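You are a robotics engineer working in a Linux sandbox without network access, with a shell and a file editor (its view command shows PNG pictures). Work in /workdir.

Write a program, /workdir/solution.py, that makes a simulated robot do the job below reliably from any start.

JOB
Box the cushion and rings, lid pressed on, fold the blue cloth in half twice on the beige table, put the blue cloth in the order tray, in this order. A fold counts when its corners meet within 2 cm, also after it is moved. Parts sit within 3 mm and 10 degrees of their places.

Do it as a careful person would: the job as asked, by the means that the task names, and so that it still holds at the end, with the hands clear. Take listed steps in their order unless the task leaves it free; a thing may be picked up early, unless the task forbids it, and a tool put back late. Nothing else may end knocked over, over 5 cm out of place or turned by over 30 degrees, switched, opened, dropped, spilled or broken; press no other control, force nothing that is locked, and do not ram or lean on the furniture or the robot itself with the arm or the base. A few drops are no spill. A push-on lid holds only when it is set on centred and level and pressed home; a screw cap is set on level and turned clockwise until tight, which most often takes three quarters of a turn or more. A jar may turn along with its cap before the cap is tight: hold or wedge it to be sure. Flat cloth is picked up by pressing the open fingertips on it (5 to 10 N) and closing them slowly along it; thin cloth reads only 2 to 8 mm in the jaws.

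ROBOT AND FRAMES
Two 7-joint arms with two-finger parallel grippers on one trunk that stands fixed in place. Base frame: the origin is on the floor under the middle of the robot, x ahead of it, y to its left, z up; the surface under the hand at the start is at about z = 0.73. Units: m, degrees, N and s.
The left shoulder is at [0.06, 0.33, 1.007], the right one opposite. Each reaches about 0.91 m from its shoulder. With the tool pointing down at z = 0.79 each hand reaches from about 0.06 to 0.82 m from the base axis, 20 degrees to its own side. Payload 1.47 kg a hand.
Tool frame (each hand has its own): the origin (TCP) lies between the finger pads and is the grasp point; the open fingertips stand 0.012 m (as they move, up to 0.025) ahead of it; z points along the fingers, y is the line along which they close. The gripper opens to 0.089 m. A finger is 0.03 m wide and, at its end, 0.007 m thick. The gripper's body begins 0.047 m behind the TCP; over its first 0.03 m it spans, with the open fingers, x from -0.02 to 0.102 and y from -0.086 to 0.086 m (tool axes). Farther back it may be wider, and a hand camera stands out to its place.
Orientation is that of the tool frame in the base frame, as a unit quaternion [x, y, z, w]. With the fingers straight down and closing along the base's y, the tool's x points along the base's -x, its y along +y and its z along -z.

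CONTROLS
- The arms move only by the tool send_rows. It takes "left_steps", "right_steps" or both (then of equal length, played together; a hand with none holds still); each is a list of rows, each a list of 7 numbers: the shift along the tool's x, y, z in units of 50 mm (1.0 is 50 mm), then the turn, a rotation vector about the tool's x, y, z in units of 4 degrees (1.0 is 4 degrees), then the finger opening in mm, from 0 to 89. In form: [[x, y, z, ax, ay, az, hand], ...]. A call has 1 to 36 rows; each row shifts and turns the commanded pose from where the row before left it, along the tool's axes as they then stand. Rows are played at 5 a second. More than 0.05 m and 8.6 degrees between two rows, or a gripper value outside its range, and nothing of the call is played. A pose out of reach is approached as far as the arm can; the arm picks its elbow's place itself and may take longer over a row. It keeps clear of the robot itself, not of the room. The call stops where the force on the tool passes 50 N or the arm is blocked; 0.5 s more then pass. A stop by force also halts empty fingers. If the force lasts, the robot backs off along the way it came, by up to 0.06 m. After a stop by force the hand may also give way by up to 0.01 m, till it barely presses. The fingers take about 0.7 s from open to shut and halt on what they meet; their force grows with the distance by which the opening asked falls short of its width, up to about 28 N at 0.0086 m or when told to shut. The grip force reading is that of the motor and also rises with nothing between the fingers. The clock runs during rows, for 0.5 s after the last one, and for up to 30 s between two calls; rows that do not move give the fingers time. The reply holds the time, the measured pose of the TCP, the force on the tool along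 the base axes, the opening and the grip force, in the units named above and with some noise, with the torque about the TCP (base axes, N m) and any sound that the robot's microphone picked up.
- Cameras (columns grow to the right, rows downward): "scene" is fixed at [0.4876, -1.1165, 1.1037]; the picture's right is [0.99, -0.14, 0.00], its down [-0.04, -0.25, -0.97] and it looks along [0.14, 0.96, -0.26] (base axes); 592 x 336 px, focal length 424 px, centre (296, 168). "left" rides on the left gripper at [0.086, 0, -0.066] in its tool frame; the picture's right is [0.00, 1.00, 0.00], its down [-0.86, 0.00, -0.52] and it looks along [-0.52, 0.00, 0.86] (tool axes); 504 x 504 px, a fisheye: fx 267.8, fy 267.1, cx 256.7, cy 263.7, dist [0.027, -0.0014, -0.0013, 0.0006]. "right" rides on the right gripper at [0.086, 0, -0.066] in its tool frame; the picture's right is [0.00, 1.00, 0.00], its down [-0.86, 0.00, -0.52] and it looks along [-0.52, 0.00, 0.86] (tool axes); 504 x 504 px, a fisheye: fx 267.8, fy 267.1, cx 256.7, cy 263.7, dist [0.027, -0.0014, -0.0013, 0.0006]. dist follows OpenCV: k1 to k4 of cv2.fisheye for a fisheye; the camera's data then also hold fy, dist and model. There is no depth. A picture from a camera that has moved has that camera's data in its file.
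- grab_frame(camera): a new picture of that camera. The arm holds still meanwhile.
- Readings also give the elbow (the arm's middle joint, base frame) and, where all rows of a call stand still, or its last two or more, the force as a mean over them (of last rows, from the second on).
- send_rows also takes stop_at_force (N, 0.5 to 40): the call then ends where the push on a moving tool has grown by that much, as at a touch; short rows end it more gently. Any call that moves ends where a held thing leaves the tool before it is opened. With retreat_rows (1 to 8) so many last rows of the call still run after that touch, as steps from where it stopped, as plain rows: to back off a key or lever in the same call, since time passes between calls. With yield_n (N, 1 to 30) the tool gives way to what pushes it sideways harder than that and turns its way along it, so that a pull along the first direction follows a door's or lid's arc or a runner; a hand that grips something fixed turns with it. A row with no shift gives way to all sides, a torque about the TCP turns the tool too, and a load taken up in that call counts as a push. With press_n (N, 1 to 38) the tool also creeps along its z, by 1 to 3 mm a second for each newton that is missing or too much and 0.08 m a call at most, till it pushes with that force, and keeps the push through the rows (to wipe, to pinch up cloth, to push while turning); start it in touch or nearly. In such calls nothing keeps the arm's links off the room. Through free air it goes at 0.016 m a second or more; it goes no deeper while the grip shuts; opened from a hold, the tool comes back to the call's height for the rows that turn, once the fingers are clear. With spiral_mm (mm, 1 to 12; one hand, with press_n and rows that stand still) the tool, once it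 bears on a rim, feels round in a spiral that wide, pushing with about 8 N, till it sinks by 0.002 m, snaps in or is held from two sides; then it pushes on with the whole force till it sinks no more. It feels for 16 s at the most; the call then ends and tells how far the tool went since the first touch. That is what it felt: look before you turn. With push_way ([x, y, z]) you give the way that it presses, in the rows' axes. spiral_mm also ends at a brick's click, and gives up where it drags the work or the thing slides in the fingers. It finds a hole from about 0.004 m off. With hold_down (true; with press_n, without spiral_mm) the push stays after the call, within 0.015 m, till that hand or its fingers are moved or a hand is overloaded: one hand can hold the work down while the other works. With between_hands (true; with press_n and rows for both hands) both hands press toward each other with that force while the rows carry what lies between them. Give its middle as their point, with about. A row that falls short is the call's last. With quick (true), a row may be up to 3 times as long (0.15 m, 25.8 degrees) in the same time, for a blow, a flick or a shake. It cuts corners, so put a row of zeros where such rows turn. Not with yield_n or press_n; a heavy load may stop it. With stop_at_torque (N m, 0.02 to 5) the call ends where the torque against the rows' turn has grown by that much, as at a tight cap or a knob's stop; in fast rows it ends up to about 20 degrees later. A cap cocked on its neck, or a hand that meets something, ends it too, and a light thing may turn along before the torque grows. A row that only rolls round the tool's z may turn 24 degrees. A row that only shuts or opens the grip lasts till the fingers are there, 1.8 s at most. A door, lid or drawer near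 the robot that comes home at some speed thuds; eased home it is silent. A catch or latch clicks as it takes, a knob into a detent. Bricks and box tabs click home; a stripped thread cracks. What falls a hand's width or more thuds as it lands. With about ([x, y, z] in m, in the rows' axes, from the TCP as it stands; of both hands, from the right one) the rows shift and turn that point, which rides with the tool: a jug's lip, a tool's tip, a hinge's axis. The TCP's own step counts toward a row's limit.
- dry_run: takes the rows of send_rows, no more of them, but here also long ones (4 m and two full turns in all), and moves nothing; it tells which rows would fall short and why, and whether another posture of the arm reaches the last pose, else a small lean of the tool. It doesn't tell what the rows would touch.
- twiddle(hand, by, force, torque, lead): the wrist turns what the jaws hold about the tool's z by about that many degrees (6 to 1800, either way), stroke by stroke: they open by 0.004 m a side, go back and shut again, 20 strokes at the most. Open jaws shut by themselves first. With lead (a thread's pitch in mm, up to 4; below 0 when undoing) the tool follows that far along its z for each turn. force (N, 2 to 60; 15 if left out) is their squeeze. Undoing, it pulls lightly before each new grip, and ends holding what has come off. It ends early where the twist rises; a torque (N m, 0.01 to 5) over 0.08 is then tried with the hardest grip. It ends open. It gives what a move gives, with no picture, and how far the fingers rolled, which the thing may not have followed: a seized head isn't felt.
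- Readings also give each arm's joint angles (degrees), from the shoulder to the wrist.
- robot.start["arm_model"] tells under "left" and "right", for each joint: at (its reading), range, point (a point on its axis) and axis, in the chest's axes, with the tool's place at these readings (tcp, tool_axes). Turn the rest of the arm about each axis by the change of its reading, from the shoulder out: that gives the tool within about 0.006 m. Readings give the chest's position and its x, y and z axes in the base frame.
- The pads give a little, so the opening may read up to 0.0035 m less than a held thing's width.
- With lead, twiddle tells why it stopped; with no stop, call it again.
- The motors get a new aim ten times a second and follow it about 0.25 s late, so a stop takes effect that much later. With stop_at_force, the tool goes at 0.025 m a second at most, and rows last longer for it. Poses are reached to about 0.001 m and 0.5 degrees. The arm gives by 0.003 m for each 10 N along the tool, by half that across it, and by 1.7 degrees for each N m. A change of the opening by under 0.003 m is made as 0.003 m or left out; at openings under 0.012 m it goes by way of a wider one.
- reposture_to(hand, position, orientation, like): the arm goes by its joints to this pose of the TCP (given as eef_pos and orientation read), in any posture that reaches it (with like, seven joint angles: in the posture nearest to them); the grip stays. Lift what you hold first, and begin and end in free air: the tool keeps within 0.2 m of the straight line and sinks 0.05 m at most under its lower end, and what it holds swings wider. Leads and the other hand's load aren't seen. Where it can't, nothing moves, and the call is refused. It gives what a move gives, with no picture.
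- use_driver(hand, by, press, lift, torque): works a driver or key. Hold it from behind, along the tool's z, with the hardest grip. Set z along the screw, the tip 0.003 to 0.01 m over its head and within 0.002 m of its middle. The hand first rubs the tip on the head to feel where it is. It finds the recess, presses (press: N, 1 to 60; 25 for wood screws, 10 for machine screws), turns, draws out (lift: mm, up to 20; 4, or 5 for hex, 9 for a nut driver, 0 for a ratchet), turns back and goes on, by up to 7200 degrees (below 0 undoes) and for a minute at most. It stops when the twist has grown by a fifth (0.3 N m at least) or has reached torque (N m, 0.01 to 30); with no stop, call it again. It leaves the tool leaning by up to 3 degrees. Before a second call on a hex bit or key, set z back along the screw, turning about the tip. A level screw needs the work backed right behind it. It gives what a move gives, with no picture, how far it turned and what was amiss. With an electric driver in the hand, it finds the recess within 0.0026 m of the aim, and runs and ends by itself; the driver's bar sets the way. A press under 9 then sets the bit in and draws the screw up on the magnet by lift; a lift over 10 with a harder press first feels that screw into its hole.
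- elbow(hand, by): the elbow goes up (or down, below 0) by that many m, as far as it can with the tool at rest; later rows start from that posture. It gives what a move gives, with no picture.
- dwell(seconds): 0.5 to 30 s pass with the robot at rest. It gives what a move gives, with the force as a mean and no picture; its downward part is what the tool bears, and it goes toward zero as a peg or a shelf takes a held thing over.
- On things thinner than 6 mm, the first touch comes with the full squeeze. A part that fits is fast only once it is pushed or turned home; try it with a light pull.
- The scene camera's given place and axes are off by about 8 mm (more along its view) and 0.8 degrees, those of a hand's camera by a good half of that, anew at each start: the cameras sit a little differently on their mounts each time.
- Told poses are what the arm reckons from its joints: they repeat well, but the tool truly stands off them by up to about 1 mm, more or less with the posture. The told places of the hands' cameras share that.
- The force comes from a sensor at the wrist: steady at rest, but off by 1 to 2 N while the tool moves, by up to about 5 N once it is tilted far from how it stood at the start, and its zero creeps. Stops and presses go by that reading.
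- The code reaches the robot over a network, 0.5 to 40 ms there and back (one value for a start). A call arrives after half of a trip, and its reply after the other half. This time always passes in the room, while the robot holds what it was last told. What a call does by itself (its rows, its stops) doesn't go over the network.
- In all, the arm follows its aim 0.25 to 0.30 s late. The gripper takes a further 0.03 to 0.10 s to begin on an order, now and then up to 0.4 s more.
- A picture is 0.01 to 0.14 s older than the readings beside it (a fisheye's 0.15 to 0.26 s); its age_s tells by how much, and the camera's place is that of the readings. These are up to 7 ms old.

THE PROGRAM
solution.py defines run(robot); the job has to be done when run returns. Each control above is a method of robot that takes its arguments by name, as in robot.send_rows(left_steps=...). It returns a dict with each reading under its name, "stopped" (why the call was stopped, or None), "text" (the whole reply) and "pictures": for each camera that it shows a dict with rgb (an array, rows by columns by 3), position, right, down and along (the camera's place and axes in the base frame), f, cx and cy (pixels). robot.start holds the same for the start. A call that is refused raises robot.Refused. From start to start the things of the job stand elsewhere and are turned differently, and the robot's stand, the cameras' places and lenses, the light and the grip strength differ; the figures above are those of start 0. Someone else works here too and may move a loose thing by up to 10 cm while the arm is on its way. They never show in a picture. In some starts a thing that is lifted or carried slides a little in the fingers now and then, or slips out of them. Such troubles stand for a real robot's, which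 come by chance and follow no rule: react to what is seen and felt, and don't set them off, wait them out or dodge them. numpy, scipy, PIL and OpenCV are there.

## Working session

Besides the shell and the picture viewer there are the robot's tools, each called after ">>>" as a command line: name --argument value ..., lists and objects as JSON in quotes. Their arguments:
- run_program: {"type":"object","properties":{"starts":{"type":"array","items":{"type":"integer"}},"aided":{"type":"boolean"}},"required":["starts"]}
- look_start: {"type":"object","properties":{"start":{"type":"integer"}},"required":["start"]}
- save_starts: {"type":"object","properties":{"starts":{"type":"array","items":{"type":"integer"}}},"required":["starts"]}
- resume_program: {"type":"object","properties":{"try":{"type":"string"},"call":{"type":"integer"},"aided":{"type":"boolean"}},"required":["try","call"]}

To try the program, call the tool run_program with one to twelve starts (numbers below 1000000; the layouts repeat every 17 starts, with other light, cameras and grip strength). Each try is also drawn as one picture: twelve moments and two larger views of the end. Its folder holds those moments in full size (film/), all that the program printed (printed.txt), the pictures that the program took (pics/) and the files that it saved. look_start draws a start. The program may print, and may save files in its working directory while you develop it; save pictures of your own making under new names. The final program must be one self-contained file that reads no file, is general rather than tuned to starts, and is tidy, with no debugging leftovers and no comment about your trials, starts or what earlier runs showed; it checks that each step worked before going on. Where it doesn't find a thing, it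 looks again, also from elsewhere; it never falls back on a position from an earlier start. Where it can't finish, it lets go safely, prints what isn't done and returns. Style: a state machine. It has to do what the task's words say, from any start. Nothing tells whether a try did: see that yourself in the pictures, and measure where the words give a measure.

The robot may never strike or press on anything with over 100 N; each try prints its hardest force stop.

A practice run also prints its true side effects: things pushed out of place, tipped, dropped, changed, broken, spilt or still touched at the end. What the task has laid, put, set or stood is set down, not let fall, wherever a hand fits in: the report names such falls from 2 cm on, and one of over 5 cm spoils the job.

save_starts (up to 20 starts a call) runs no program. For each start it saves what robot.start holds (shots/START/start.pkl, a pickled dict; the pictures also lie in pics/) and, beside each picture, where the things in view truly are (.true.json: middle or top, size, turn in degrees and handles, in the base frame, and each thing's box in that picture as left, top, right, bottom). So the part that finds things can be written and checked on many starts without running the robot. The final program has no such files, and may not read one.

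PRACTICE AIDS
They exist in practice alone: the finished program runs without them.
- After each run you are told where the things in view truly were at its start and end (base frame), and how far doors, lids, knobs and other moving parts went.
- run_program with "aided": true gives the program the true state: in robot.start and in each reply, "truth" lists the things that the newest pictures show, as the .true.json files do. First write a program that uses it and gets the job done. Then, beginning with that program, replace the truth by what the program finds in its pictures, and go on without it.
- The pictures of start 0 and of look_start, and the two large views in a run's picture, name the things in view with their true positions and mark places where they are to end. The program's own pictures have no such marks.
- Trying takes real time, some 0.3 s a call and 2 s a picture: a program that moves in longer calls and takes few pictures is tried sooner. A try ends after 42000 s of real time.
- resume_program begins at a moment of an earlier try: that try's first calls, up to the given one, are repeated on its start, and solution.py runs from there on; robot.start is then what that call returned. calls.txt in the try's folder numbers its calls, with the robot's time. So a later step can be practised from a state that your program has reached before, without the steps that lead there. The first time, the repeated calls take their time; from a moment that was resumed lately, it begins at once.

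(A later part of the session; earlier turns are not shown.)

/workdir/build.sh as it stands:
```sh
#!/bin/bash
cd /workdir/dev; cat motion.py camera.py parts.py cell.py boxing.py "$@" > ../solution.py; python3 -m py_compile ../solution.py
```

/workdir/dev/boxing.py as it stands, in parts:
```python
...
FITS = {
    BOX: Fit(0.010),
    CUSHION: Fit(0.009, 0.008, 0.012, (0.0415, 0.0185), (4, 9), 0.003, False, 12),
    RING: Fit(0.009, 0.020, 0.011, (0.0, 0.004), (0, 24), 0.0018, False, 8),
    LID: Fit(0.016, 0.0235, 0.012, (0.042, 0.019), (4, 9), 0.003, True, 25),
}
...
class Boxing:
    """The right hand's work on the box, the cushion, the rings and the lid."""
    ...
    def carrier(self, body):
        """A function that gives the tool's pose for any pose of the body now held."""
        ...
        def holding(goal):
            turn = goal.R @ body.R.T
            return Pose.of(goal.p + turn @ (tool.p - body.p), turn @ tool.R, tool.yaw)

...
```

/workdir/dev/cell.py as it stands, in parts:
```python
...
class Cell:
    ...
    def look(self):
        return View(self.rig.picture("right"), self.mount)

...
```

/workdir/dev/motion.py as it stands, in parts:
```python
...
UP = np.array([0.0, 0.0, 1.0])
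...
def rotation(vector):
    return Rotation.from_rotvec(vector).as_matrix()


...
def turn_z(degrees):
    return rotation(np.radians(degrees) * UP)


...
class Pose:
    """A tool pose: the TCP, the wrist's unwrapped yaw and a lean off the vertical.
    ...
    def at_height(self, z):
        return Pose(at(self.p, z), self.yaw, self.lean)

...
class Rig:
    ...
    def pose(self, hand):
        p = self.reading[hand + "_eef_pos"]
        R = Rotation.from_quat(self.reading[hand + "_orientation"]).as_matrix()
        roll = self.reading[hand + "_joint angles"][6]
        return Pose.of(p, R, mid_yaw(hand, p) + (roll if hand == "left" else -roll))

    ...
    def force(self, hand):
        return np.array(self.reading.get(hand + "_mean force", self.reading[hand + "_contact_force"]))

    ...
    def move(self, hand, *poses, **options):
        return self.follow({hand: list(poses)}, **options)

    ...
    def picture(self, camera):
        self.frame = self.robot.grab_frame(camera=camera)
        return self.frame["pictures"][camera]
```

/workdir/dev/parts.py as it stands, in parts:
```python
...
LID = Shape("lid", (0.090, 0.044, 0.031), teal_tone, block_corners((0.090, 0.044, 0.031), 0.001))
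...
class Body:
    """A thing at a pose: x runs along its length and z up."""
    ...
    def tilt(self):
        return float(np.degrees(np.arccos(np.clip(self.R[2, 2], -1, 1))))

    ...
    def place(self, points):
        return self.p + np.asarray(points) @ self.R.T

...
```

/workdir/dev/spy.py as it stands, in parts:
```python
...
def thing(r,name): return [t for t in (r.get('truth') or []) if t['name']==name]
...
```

```bash
cd /workdir && cat > dev/a4.py <<'EOF'
def run(robot):
    cell=Cell(robot); rig=cell.rig; H='right'; rig.jaw[H]=0; B=Boxing(cell)
    def tr(tag=''):
        cell.look(); print(tag,rig.force(H),rig.reading['right_moment'],[(t['centre'],t['yaw'],t['tilt'],t['foot_top_z'][0]) for t in rig.frame['truth'] if t['name'] in('ring box','ring box lid')])
    tr(); t=thing(rig.frame,'ring box lid')[0]
    tool=rig.pose(H); on_rim=Body(LID,tool.p+tool.R@[0.001,0,0.0235],turn_z(-1.7)); holding=B.carrier(on_rim); print(on_rim.p)
    how=FITS[LID]; corner=np.array([*how.corner,-0.0155]); way=-np.array([1,1,0])
    def stage(push, sink, pitch, roll):
        R = on_rim.R @ rotation(np.radians([0, pitch * how.tilt[0], 0])) @ rotation(np.radians([-roll * how.tilt[1], 0, 0]))
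        return holding(Body(on_rim.shape, on_rim.place(corner + push * way - sink * UP) - R @ corner, R))
    rig.move(H,stage(0,-0.005,0,0),stage(-0.0025,-0.003,1,1),step=0.005,rest=2); tr('tilted')
    for a in [(-0.0025,0.003,1,1),(0.002,0.003,1,1),(0.0025,0.003,0,1),(0.003,0.003,0,0.5),(0.004,0.003,0,0)]:
        rig.move(H,stage(*a),step=0.002,turn=3,rest=2); tr(str(a))
    rig.move(H,rig.pose(H).at_height(0.9),Pose([0.5,-0.2,1.0],180),step=0.03)
    rig.move(H,Pose([0.5,-0.05,1.0],180,np.radians([75,0,0])),rest=2)
    rig.move('left',Pose([0.42,0.10,0.98],180,np.radians([-75,0,0])),rest=2); rig.picture('left'); rig.picture('scene')
EOF
./build.sh spy.py a4.py
```

```text
(no output)
```

>>> resume_program --try "runs/013_start14" --call 121 --aided true

```text
start 14: the program ran to its end; ended at 196 s after 18 calls; force stops 0; side effects: ring lid is still touched; picture: runs/015_start14/film.png
truly, at the start (base frame, m): ring box middle [0.43, 0.023, 0.738], turned -92.0 degrees; ring cushion middle [0.624, -0.26, 0.742], turned -126.0 degrees; copper ring middle [0.419, -0.231, 0.75], turned 83.0 degrees; copper ring middle [0.426, -0.147, 0.75], turned -30.0 degrees; copper ring middle [0.278, -0.159, 0.741], turned 119.0 degrees; ring box lid middle [0.501, -0.113, 0.754], turned 41.0 degrees; blue cloth middle [0.441, 0.179, 0.747], its own corners [[0.476, 0.059, 0.737], [0.443, 0.174, 0.731], [0.326, 0.285, 0.731], [0.511, 0.195, 0.731]], 31% lying open; beige table top [0.646, 0.152, 0.73], turned 90.0 degrees; order tray top [0.432, 0.451, 0.734], turned -100.0 degrees; order tray middle [0.432, 0.451, 0.744], turned -100.0 degrees; grey work board middle [0.416, -0.198, 0.737], turned -90.0 degrees
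truly, at the end (base frame, m): ring box middle [0.586, -0.345, 0.738], turned 179.0 degrees; ring cushion middle [0.586, -0.345, 0.746], turned 179.0 degrees; copper ring middle [0.586, -0.345, 0.758], turned -2.0 degrees; copper ring middle [0.559, -0.345, 0.758], turned -1.0 degrees; copper ring middle [0.613, -0.346, 0.758], turned -2.0 degrees; ring box lid middle [0.501, -0.028, 0.996], turned 2.0 degrees; blue cloth middle [0.441, 0.179, 0.747], its own corners [[0.473, 0.051, 0.738], [0.443, 0.174, 0.731], [0.326, 0.285, 0.731], [0.511, 0.195, 0.731]], 31% lying open; beige table top [0.646, 0.152, 0.73], turned 90.0 degrees; order tray top [0.432, 0.451, 0.734], turned -100.0 degrees; grey work board middle [0.416, -0.198, 0.737], turned -90.0 degrees; order tray middle [0.432, 0.451, 0.744], turned -100.0 degrees
 [-0.1 -0.2  0.8] [0.05, 0.01, 0.0] [([0.59, -0.344, 0.738], 178.0, 0, 0.73), ([0.591, -0.343, 0.774], -2.0, 1, 0.758)]
[ 0.5914245  -0.34270028  0.77392212]
tilted [-0.19 -0.32 -0.1 ] [0.05, -0.04, 0.0] [([0.59, -0.344, 0.738], 178.0, 0, 0.73), ([0.595, -0.339, 0.783], -1.0, 10, 0.762)]
(-0.0025, 0.003, 1, 1) [-0.21 -0.03 -0.05] [0.01, -0.03, 0.01] [([0.59, -0.344, 0.738], 178.0, 0, 0.73), ([0.596, -0.338, 0.777], -1.0, 10, 0.756)]
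(0.002, 0.003, 1, 1) [0.08 0.2  2.35] [0.0, -0.15, 0.0] [([0.59, -0.344, 0.738], 178.0, 0, 0.73), ([0.591, -0.343, 0.778], -2.0, 9, 0.758)]
(0.0025, 0.003, 0, 1) [1.21 0.2  6.17] [0.13, 0.16, -0.01] [([0.589, -0.344, 0.738], 178.0, 0, 0.73), ([0.588, -0.343, 0.777], -2.0, 9, 0.758)]
(0.003, 0.003, 0, 0.5) [-1.42  1.33 11.1 ] [0.22, 0.41, -0.02] [([0.589, -0.344, 0.738], 178.0, 0, 0.73), ([0.589, -0.344, 0.775], -2.0, 4, 0.758)]
(0.004, 0.003, 0, 0) [ 1.51  2.17 12.87] [0.34, 0.44, -0.08] [([0.589, -0.344, 0.738], 178.0, 0, 0.73), ([0.589, -0.346, 0.773], -2.0, 1, 0.758)]
```

```bash
cd /workdir && ls && wc -l dev/*.py && ls runs/015_start14 runs/015_start14/pics
```

```text
__pycache__
build.sh
dev
mont.py
pics
runs
shots
solution.py
start0
tops.py
v
   65 dev/a1.py
   18 dev/a2.py
   18 dev/a3.py
   16 dev/a4.py
  114 dev/base0.py
  302 dev/boxing.py
   89 dev/camera.py
   34 dev/cell.py
  101 dev/clothvis.py
   37 dev/dbg.py
   24 dev/e1.py
   20 dev/e2.py
   30 dev/e3.py
   23 dev/e4.py
   21 dev/e5.py
   43 dev/e6.py
  106 dev/e7.py
  100 dev/e7lib.py
   16 dev/e8.py
  192 dev/motion.py
  319 dev/parts.py
   38 dev/spy.py
   10 dev/t_board.py
   12 dev/t_c2.py
   23 dev/t_col.py
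   41 dev/t_fit.py
   24 dev/t_lay.py
   13 dev/t_spot.py
 1849 total
runs/015_start14:
calls.txt
film
film.png
pics
printed.txt
solution.py

runs/015_start14/pics:
150_right.json
150_right.png
152_right.json
152_right.png
154_right.json
154_right.png
156_right.json
156_right.png
159_right.json
159_right.png
161_right.json
161_right.png
163_right.json
163_right.png
168_left.json
168_left.png
169_scene.json
169_scene.png
```

```bash
cd /workdir && cat dev/motion.py dev/camera.py
```

```text
import cv2
import numpy as np
from scipy import ndimage
from scipy.optimize import least_squares
from scipy.spatial.transform import Rotation

# --------------------------------------------------------------------------
# Geometry
# --------------------------------------------------------------------------

UP = np.array([0.0, 0.0, 1.0])
TABLE_Z = 0.73
SHOULDER = {"left": np.array([0.06, 0.33]), "right": np.array([0.06, -0.33])}


def rotation(vector):
    return Rotation.from_rotvec(vector).as_matrix()


def rotvec(matrix):
    return Rotation.from_matrix(matrix).as_rotvec()


def turn_z(degrees):
    return rotation(np.radians(degrees) * UP)


def unit(vector):
    vector = np.asarray(vector, float)
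    return vector / (np.linalg.norm(vector) + 1e-12)


def heading(vector):
    return float(np.degrees(np.arctan2(vector[1], vector[0])))


def direction(degrees):
    return np.array([np.cos(np.radians(degrees)), np.sin(np.radians(degrees))])


def nearest_angle(angle, to, period=360.0):
    return angle + period * np.round((to - angle) / period)


def at(xy, z):
    return np.array([xy[0], xy[1], z], float)


def tip_reach(opening):
    """How far the fingertips stand ahead of the TCP at this opening (m)."""
    return float(np.interp(opening, [0.0, 0.02, 0.04, 0.055, 0.07, 0.089],
                           [0.0250, 0.0250, 0.0238, 0.0217, 0.0184, 0.012]))


class Pose:
    """A tool pose: the TCP, the wrist's unwrapped yaw and a lean off the vertical.

    At yaw 180 the camera is on the side away from the robot and the wrist is
    in the middle of its range. The lean is a rotation vector in the base frame.
    """

    FLIP = np.diag([-1.0, 1.0, -1.0])

    def __init__(self, p, yaw, lean=(0.0, 0.0, 0.0)):
        self.p = np.array(p, float)
        self.yaw = float(yaw)
        self.lean = np.array(lean, float)

    @property
    def R(self):
        return rotation(self.lean) @ turn_z(self.yaw) @ self.FLIP

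    @classmethod
    def of(cls, p, R, yaw_near):
        axis = np.cross(-UP, R[:, 2])
        lean = unit(axis) * np.arctan2(np.linalg.norm(axis), -R[2, 2])
        level = rotation(-lean) @ R @ cls.FLIP
        return cls(p, nearest_angle(heading(level[:, 0]), yaw_near), lean)

    def shifted(self, by):
        return Pose(self.p + by, self.yaw, self.lean)

    def at_height(self, z):
        return Pose(at(self.p, z), self.yaw, self.lean)

    def toward(self, other, share):
        return Pose(self.p + share * (other.p - self.p),
                    self.yaw + share * (other.yaw - self.yaw),
                    self.lean + share * (other.lean - self.lean))


def mid_yaw(hand, xy):
    """The yaw at which this hand's wrist is in the middle of its range."""
    return 180.0 + heading(np.asarray(xy)[:2] - SHOULDER[hand])


# --------------------------------------------------------------------------
# Motion
# --------------------------------------------------------------------------

class Rig:
    """The two arms, driven by poses in the base frame."""

    def __init__(self, robot):
        self.robot = robot
        self.reading = robot.start
        self.short = False
        self.jaw = {hand: 0.0 if self.reading[hand + "_grasp_force"] > 3
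                    else min(89.0, 1000 * self.width(hand)) for hand in SHOULDER}

    def pose(self, hand):
        p = self.reading[hand + "_eef_pos"]
        R = Rotation.from_quat(self.reading[hand + "_orientation"]).as_matrix()
        roll = self.reading[hand + "_joint angles"][6]
        return Pose.of(p, R, mid_yaw(hand, p) + (roll if hand == "left" else -roll))

    def width(self, hand):
        return self.reading[hand + "_grip_width"]

    def force(self, hand):
        return np.array(self.reading.get(hand + "_mean force", self.reading[hand + "_contact_force"]))

    @property
    def stopped(self):
        return bool(self.reading["stopped"])

    def send(self, rows, **options):
        steps = {hand + "_steps": [[float(v) for v in row] for row in rows[hand]] for hand in rows}
        self.reading = self.robot.send_rows(**steps, **options)
        self.short = any("out of reach" in key for key in self.reading)
        for hand in rows:
            self.jaw[hand] = rows[hand][-1][6]
        return not (self.stopped or self.short)

    def sample(self, paths, step, turn):
        """Cuts the hands' paths into poses that lie a row apart."""
        now = {hand: self.pose(hand) for hand in paths}
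        poses = {hand: [] for hand in paths}
        for goals in zip(*paths.values()):
            goals = dict(zip(paths, goals))
            count = 1
            for hand, goal in goals.items():
                angle = np.hypot(goal.yaw - now[hand].yaw,
                                 np.degrees(np.linalg.norm(goal.lean - now[hand].lean)))
                count = max(count, np.linalg.norm(goal.p - now[hand].p) / step, angle / turn)
            count = int(np.ceil(count))
            for hand, goal in goals.items():
                poses[hand] += [now[hand].toward(goal, (i + 1) / count) for i in range(count)]
            now = goals
        return poses

    def rows(self, hand, poses, jaw=None):
        jaw = self.jaw[hand] if jaw is None else jaw
        rows, last = [], self.pose(hand)
        for pose in poses:
            R = last.R
            rows.append([*(R.T @ (pose.p - last.p) / 0.05),
                         *(np.degrees(rotvec(R.T @ pose.R)) / 4), jaw])
            last = pose
        return rows

    def follow(self, paths, jaw=None, step=0.045, turn=8.0, rest=0, **options):
        """Plays a list of poses for each hand; False if it was stopped or fell short."""
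        poses = self.sample(paths, step, turn)
        for hand in poses:
            poses[hand] += poses[hand][-1:] * rest
        for first in range(0, len(next(iter(poses.values()))), 36):
            rows = {hand: self.rows(hand, poses[hand][first:first + 36], jaw) for hand in poses}
            if not self.send(rows, **options):
                return False
        return True

    def move(self, hand, *poses, **options):
        return self.follow({hand: list(poses)}, **options)

    def set_jaws(self, hands, opening, rows=1, **options):
        """Takes the jaws of these hands to an opening (mm) in so many rows."""
        return self.send({hand: [[0, 0, 0, 0, 0, 0, value] for value in
                                 np.linspace(self.jaw[hand], opening, rows + 1)[1:]]
                          for hand in hands}, **options)

    def shut(self, hand, **options):
        """Shuts the jaws with their full force."""
        for _ in range(3):
            self.set_jaws([hand], 0, **options)
            if self.reading[hand + "_grasp_force"] > 14 or self.width(hand) < 0.001:
                return
            self.set_jaws([hand], 1000 * self.width(hand) + 4)

    def picture(self, camera):
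        self.frame = self.robot.grab_frame(camera=camera)
        return self.frame["pictures"][camera]


# --------------------------------------------------------------------------
# Cameras and colours
# --------------------------------------------------------------------------

class View:
    """A picture from a hand camera, with the camera's mounting error taken out.

    The error is a shift (m) and a rotation vector, both in the camera's axes.
    Colours are taken against the table's: level is the log of the brightness,
    green that of green over red, and blue that of blue over green.
    """

    def __init__(self, picture, mount=np.zeros(6)):
        self.rgb = np.ascontiguousarray(picture["rgb"])
        self.told_p = np.array(picture["position"], float)
        u, _, vt = np.linalg.svd(np.stack([picture[k] for k in ("right", "down", "along")], 1))
        self.told_R = u @ vt
        self.focal = np.array([picture["f"], picture.get("fy", picture["f"])], float)
        self.centre = np.array([picture["cx"], picture["cy"]], float)
        self.dist = np.array(picture["dist"], float)
        self.remount(mount)
        self.colour = self.rgb.astype(np.float32) / self.table_colour()
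        logs = np.log(cv2.GaussianBlur(self.colour, (0, 0), 0.8) + 0.025)
        self.level = logs[..., 1]
        self.green = logs[..., 1] - logs[..., 0]
        self.blue = logs[..., 2] - logs[..., 1]

    def table_colour(self):
        """The bare table's colour: that of the brighter part of what lies under the camera."""
        pixels = Grid(self.p, 0.2, 0.004).warp(self, self.rgb, TABLE_Z).reshape(-1, 3).astype(np.float32)
        return np.median(pixels[pixels.sum(1) >= np.percentile(pixels.sum(1), 70)], axis=0) + 1

    def remount(self, mount):
        self.p = self.told_p + self.told_R @ mount[:3]
        self.R = self.told_R @ rotation(mount[3:])

    def bend(self, angle):
        k, square = self.dist, angle * angle
        return angle * (1 + square * (k[0] + square * (k[1] + square * (k[2] + square * k[3]))))

    def project(self, points):
        local = (np.asarray(points) - self.p) @ self.R
        radius = np.hypot(local[..., 0], local[..., 1]) + 1e-12
        scale = self.bend(np.arctan2(radius, local[..., 2])) / radius
        return self.centre + self.focal * local[..., :2] * scale[..., None]

    def rays(self, pixels):
        flat = (np.asarray(pixels, float) - self.centre) / self.focal
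        radius = np.linalg.norm(flat, axis=-1) + 1e-12
        angle = radius.copy()
        for _ in range(6):
            angle += radius - self.bend(angle)
        local = np.concatenate([flat * (np.sin(angle) / radius)[..., None], np.cos(angle)[..., None]], -1)
        return local @ self.R.T

    def on_plane(self, pixels, z):
        rays = self.rays(pixels)
        return self.p + rays * ((z - self.p[2]) / np.minimum(rays[..., 2], -1e-3))[..., None]

    def sample(self, image, pixels):
        pixels = np.asarray(pixels, np.float32)
        return cv2.remap(image, pixels[..., 0], pixels[..., 1], cv2.INTER_LINEAR)


class Grid:
    """A square raster on a level plane: rows run along x, columns along y."""

    def __init__(self, centre, half, cell):
        self.cell = cell
        self.size = int(round(2 * half / cell))
        self.origin = np.asarray(centre, float)[:2] - half

    def points(self, z):
        steps = np.arange(self.size) * self.cell
        return np.stack(np.broadcast_arrays(self.origin[0] + steps[:, None], self.origin[1] + steps[None, :], z), -1)

    def to_xy(self, pixels):
        return self.origin + np.asarray(pixels, float)[..., ::-1] * self.cell

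    def to_pixels(self, xy):
        return ((np.asarray(xy, float)[..., :2] - self.origin) / self.cell)[..., ::-1]

    def warp(self, view, image, z):
        return view.sample(image, view.project(self.points(z)))

    def shown(self, view, z):
        return self.warp(view, np.ones_like(view.level), z) > 0.99
```

```bash
cd /workdir && cat dev/parts.py
```

```text
# --------------------------------------------------------------------------
# The rigid things: their shapes, and fitting their edges in pictures
# --------------------------------------------------------------------------

POCKET_PITCH = 0.0263


def rectangle(length, width, z, x=0.0):
    return np.array([[x + s * length / 2, t * width / 2, z] for s, t in ((1, 1), (-1, 1), (-1, -1), (1, -1))])


def block_corners(size, bevel):
    """The corners of a block with bevelled edges."""
    return np.concatenate([rectangle(size[0] - 2 * a, size[1] - 2 * b, side * (size[2] / 2 - c))
                           for a, b, c in bevel * (1 - np.eye(3)) for side in (-1, 1)])


def ring_corners(size):
    angles = np.radians(np.arange(0, 360, 15))
    return np.array([[np.cos(a), side, np.sin(a)] for a in angles for side in (-1, 1)]) * size / 2


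def teal_tone(view):
    red, green, blue = np.moveaxis(view.colour, 2, 0)
    return green - red - np.maximum(0, blue - 1.25 * green)


def copper_tone(view):
    red, green, blue = np.moveaxis(view.colour, 2, 0)
    return red - green - 0.6 * np.maximum(0, green - blue)


def bright_tone(view):
    return 0.3 * view.colour.mean(2)


class Shape:
    """A kind of thing. Its tone is higher on the inner side of each of its edges.

    The edges are those of its silhouette (from corners), or fixed loops that
    run anticlockwise round the higher tone.
    """

    def __init__(self, name, size, tone, corners=None, loops=None):
        self.name, self.size, self.tone = name, np.array(size), tone
        self.corners, self.loops = corners, loops


BOX = Shape("box", (0.090, 0.044, 0.016), teal_tone, block_corners((0.090, 0.044, 0.016), 0.001))
LID = Shape("lid", (0.090, 0.044, 0.031), teal_tone, block_corners((0.090, 0.044, 0.031), 0.001))
RING = Shape("ring", (0.022, 0.008, 0.022), copper_tone, ring_corners(np.array((0.022, 0.008, 0.022))))
CUSHION = Shape("cushion", (0.083, 0.037, 0.024), bright_tone, loops=[
    rectangle(0.083, 0.037, 0.012),
    *(rectangle(0.023, 0.009, 0.012, k * POCKET_PITCH)[::-1] for k in (-1, 0, 1))])


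class Body:
    """A thing at a pose: x runs along its length and z up."""

    def __init__(self, shape, p, R, support=0.0):
        self.shape, self.p, self.R, self.support = shape, np.array(p, float), R, support

    @property
    def yaw(self):
        return heading(self.R[:, 0])

    @property
    def tilt(self):
        return float(np.degrees(np.arccos(np.clip(self.R[2, 2], -1, 1))))

    @property
    def top(self):
        return self.p[2] + self.shape.size[2] / 2

    def place(self, points):
        return self.p + np.asarray(points) @ self.R.T

    def moved(self, by):
        """This body after a shift and a turn, both in its own axes."""
        return Body(self.shape, self.place(by[:3]), self.R @ rotation(by[3:6]))


def flatten(eye, points, z):
    """Where points appear on a level plane, seen from the eye."""
    return eye[:2] + (points[..., :2] - eye[:2]) * ((z - eye[2]) / (points[..., 2] - eye[2]))[..., None]


class Edges:
    """Points on a body's edges, and where a view shows these edges to be."""

    def __init__(self, view, body, reach):
        self.view, self.z = view, body.p[2]
        shape = body.shape
        pixel = np.linalg.norm(view.p - body.p) / view.focal[0]
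        loops = shape.loops or [shape.corners[cv2.convexHull(
            np.float32(1000 * flatten(view.p, body.place(shape.corners), self.z)), returnPoints=False)[:, 0]]]
        points, normals = [], []
        for loop in loops:
            flat = flatten(view.p, body.place(loop), self.z)
            for a, b, side in zip(loop, np.roll(loop, -1, 0), np.roll(flat, -1, 0) - flat):
                count = int(np.linalg.norm(side) / (4 * pixel) + 0.6)
                points += [a + (b - a) * (k + 0.5) / count for k in range(count)]
                normals += [unit([side[1], -side[0]])] * count
        self.points, self.normals = np.array(points).reshape(-1, 3), np.array(normals).reshape(-1, 2)
        self.pixel = pixel
        self.search(body, reach)

    def search(self, body, reach):
        """Finds the steepest fall of the tone across each edge point, within reach of it."""
        view, stride = self.view, self.pixel / 2
        offsets = np.arange(-int(reach / stride) - 4, int(reach / stride) + 5) * stride
        start = flatten(view.p, body.place(self.points), self.z)
        tone, profile = body.shape.tone(view), 0
        for aside in (-1.3, 0, 1.3):
            flat = (start + aside * self.pixel * self.normals[:, ::-1] * [1, -1])[:, None] \
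                + offsets[:, None] * self.normals[:, None]
            profile += view.sample(tone, view.project(np.dstack([flat, np.full(flat.shape[:2], self.z)]))) / 3
        fall = -ndimage.gaussian_filter1d(profile, 2.0, axis=1, order=1, mode="nearest")
        best = 1 + np.argmax((fall * np.exp(-0.5 * (offsets / reach) ** 2))[:, 1:-1], axis=1)
        before, peak, after = (fall[np.arange(len(best)), best + k] for k in (-1, 0, 1))
        finer = np.clip(0.5 * (after - before) / np.maximum(2 * peak - before - after, 1e-9), -1, 1)
        self.seen = start + (offsets[best] + finer * stride)[:, None] * self.normals
        self.rays = np.column_stack([self.seen - view.p[:2], np.full(len(start), self.z - view.p[2])]) @ view.R
        self.weight = np.clip((peak - 0.002) / 0.008, 0, 1)

    def misfit(self, body):
        """How far the body's edge points lie off the edges seen, in pixels."""
        eye = self.view.p
        seen = flatten(eye, eye + self.rays @ self.view.R.T, self.z)
        return ((flatten(eye, body.place(self.points), self.z) - seen) * self.normals).sum(1) / self.pixel

    def costs(self, body, soft):
        misfit = self.misfit(body)
        return self.weight * np.sign(misfit) * soft * np.sqrt(np.log1p((misfit / soft) ** 2))


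def spread(x, y, z, roll, pitch, yaw):
    """How far a pose may be off, from mm and degrees."""
    return np.array([x / 1000, y / 1000, z / 1000, *np.radians([roll, pitch, yaw])])


def fit(guess, views, doubt, reaches=(0.006, 0.004, 0.0025, 0.0015, 0.001)):
    """The pose near the guess at which the body's edges meet those in the views.

    Its support is the share of its edge points that found a clear edge there.
    """
    change = np.zeros(6)
    for reach in reaches:
        edges = [Edges(view, guess.moved(change * doubt), reach) for view in views]

        def costs(trial):
            body = guess.moved(trial * doubt)
            return np.concatenate([trial] + [e.costs(body, max(0.7, reach / e.pixel / 3)) for e in edges])

        change = least_squares(costs, change, max_nfev=8).x
    body = guess.moved(change * doubt)
    body.support = min(np.mean((np.abs(e.misfit(body)) < 1.3) & (e.weight > 0.25)) for e in edges)
    return body


def calibrate(body, views):
    """The camera's mounting error, from views of one level body; None if they disagree."""
    body_doubt, mount_doubt = spread(20, 20, 0.2, 0.2, 0.2, 10), spread(4, 4, 4, 0.5, 0.5, 0.5)
    alone = [fit(body, [view], spread(6, 6, 4, 1, 1, 3), (0.009, 0.006, 0.004, 0.002, 0.001)) for view in views]
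    edges = [Edges(view, found, 0.001) for view, found in zip(views, alone)]

    def costs(trial, soft):
        for view in views:
            view.remount(trial[6:] * mount_doubt)
        return np.concatenate([trial] + [e.costs(body.moved(trial[:6] * body_doubt), soft) for e in edges])

    change = np.zeros(12)
    for soft in (10.0, 1.0):
        change = least_squares(costs, change, args=(soft,)).x
    agree = np.median(np.abs(costs(change, 1.0))) < 0.8 and min(found.support for found in alone) > 0.6
    return change[6:] * mount_doubt if agree else None


# --------------------------------------------------------------------------
# Spotting the things in a picture
# --------------------------------------------------------------------------

def long_side(points):
    """The middle, length, width and heading of the least rectangle round some points."""
    corners = cv2.boxPoints(cv2.minAreaRect(np.float32(1000 * points))) / 1000.0
    short, long = sorted((corners[1] - corners[0], corners[2] - corners[1]), key=np.linalg.norm)
    return corners.mean(0), np.linalg.norm(long), np.linalg.norm(short), heading(long)


def blobs(mask):
    labels, count = ndimage.label(mask)
    return [labels == k + 1 for k in range(count)]


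def largest(mask):
    labels, count = ndimage.label(mask)
    return labels == 1 + np.argmax(np.bincount(labels.ravel())[1:]) if count else mask


def bare_table(view, grid, z=TABLE_Z):
    """Where the view shows a top of the table's or the board's colour."""
    level, green, blue = (grid.warp(view, image, z) for image in (view.level, view.green, view.blue))
    like = (np.abs(green) < 0.09) & (np.abs(blue - 0.02) < 0.14) & (level > -1.2) & grid.shown(view, z)
    return largest(ndimage.binary_opening(like, iterations=int(0.005 / grid.cell)))


def on_table(view, grid, z):
    """The table's extent, as far as the view has it."""
    extent = np.zeros((grid.size, grid.size), np.uint8)
    bare = np.argwhere(bare_table(view, grid, z))[:, ::-1].astype(np.int32)
    if len(bare):
        cv2.fillConvexPoly(extent, cv2.convexHull(bare), 1)
    return ndimage.binary_erosion(extent, iterations=int(0.006 / grid.cell))


def spot_teal(view, grid):
    """The open box and the lid, which is told by the pale writing on it."""
    z = TABLE_Z + 0.025
    green, blue = grid.warp(view, view.green, z), grid.warp(view, view.blue, z)
    mask = ndimage.binary_opening((green > 0.17) & (blue < 0.6 * green), iterations=3)
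    found = []
    for blob in blobs(ndimage.binary_fill_holes(mask)):
        if not 0.0018 < blob.sum() * grid.cell ** 2 < 0.012 or np.median(green[blob]) < 0.22:
            continue
        core = green[ndimage.binary_erosion(blob, iterations=int(0.011 / grid.cell))]
        if core.size == 0:
            continue
        shape = LID if np.percentile(core, 3) < 0.65 * np.median(core) else BOX
        middle, _, _, yaw = long_side(grid.to_xy(np.argwhere(blob)[:, ::-1]))
        found.append(Body(shape, at(middle, TABLE_Z + 0.005 + shape.size[2] / 2), turn_z(yaw)))
    return found


def spot_cushion(view, grid):
    """The place that looks most like three dark pockets in a cream face."""
    z = TABLE_Z + 0.028
    level = cv2.GaussianBlur(grid.warp(view, view.level, z), (0, 0), 0.0017 / grid.cell)
    tint = cv2.GaussianBlur(grid.warp(view, np.abs(view.green), z), (0, 0), 0.0017 / grid.cell)
    face = np.where((tint < 0.1) & (level > -0.9), level, np.float32(-9))
    face[~on_table(view, grid, z)] = -9
    best = (0.2, None)
    for yaw in range(0, 180, 6):
        def shifted(image, along, across):
            by = (along * direction(yaw) + across * direction(yaw + 90)) / grid.cell
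            return np.roll(image, -np.round(by).astype(int), (0, 1))

        contrast = np.minimum(shifted(face, 0, 0.011), shifted(face, 0, -0.011)) - level
        pockets = np.array([shifted(contrast, k * POCKET_PITCH + d, 0) for k in (-1, 0, 1) for d in (-0.006, 0.006)])
        beyond = np.minimum(shifted(contrast, -0.054, 0), shifted(contrast, 0.054, 0))
        score = 0.6 * pockets.min(0) + 0.4 * pockets.mean(0) - np.maximum(beyond, 0)
        if score.max() > best[0]:
            best = (score.max(), Body(CUSHION, at(grid.to_xy(np.unravel_index(score.argmax(), score.shape)[::-1]),
                                                  z - 0.012), turn_z(yaw), score.max()))
    return [best[1]] if best[1] else []


def spot_rings(view, grid):
    """Small patches of a redder hue than wood has, the clearest first."""
    z = TABLE_Z + 0.016
    copper = np.minimum(-view.green, 0.6 * view.blue - view.green) * (view.level > -2.0)
    copper = grid.warp(view, copper, z)
    near, far = (cv2.GaussianBlur(copper, (0, 0), width / grid.cell) for width in (0.003, 0.015))
    peak = (near - np.maximum(far, 0)) * on_table(view, grid, z)
    found = []
    for row, column in np.argwhere((peak > 0.09) & (peak == ndimage.maximum_filter(peak, int(0.034 / grid.cell)))):
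        middle = grid.to_xy((column, row))
        points = grid.to_xy(np.argwhere(copper > 0.5 * near[row, column])[:, ::-1])
        for _ in range(3):
            inside = points[np.linalg.norm(points - middle, axis=1) < 0.017]
            middle = inside.mean(0) if len(inside) else middle
        if len(inside) * grid.cell ** 2 > 0.00005:
            yaw = heading(np.linalg.svd(inside - middle, full_matrices=False)[2][0])
            found.append(Body(RING, at(middle, z), turn_z(yaw), peak[row, column]))
    return sorted(found, key=lambda ring: -ring.support)


SPOTTERS = {BOX: spot_teal, LID: spot_teal, CUSHION: spot_cushion, RING: spot_rings}


def spot(shape, view, grid):
    return [body for body in SPOTTERS[shape](view, grid) if body.shape is shape]


class Patch:
    """A rectangle on the table: the footprint of the board, the tray or a part."""

    def __init__(self, middle, length, width, yaw):
        self.middle, self.half, self.yaw = np.asarray(middle)[:2], np.array([length, width]) / 2, yaw
        self.axes = turn_z(yaw)[:2, :2]
        self.corners = self.middle + rectangle(length, width, 0)[:, :2] @ self.axes.T

    def distance(self, xy):
        """How far points lie outside it; below zero inside."""
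        beyond = np.abs((np.asarray(xy)[..., :2] - self.middle) @ self.axes) - self.half
        return np.linalg.norm(np.maximum(beyond, 0), axis=-1) + np.minimum(beyond.max(-1), 0)


def patch_of(grid, mask, sizes):
    """The rectangle round the mask's largest blob, if its sides are within these sizes."""
    blob = largest(ndimage.binary_opening(mask, iterations=int(0.006 / grid.cell)))
    if not blob.any():
        return None
    middle, length, width, yaw = long_side(grid.to_xy(np.argwhere(blob)[:, ::-1]))
    return Patch(middle, length, width, yaw) if sizes[0] < width and length < sizes[1] else None


def spot_board(view, grid):
    z = TABLE_Z + 0.009
    level, green, blue = (grid.warp(view, image, z) for image in (view.level, view.green, view.blue))
    grey = (blue - 0.1 * level > 0.085) & (blue > 0.02) & (blue < 0.22) & (np.abs(green) < 0.13) & (level < -0.25)
    return patch_of(grid, grey & on_table(view, grid, z), (0.17, 0.28))


def spot_tray(view, grid):
    z = TABLE_Z + 0.024
    green, blue = grid.warp(view, view.green, z), grid.warp(view, view.blue, z)
    return patch_of(grid, (green + blue < -0.2) & on_table(view, grid, z), (0.21, 0.27))
```

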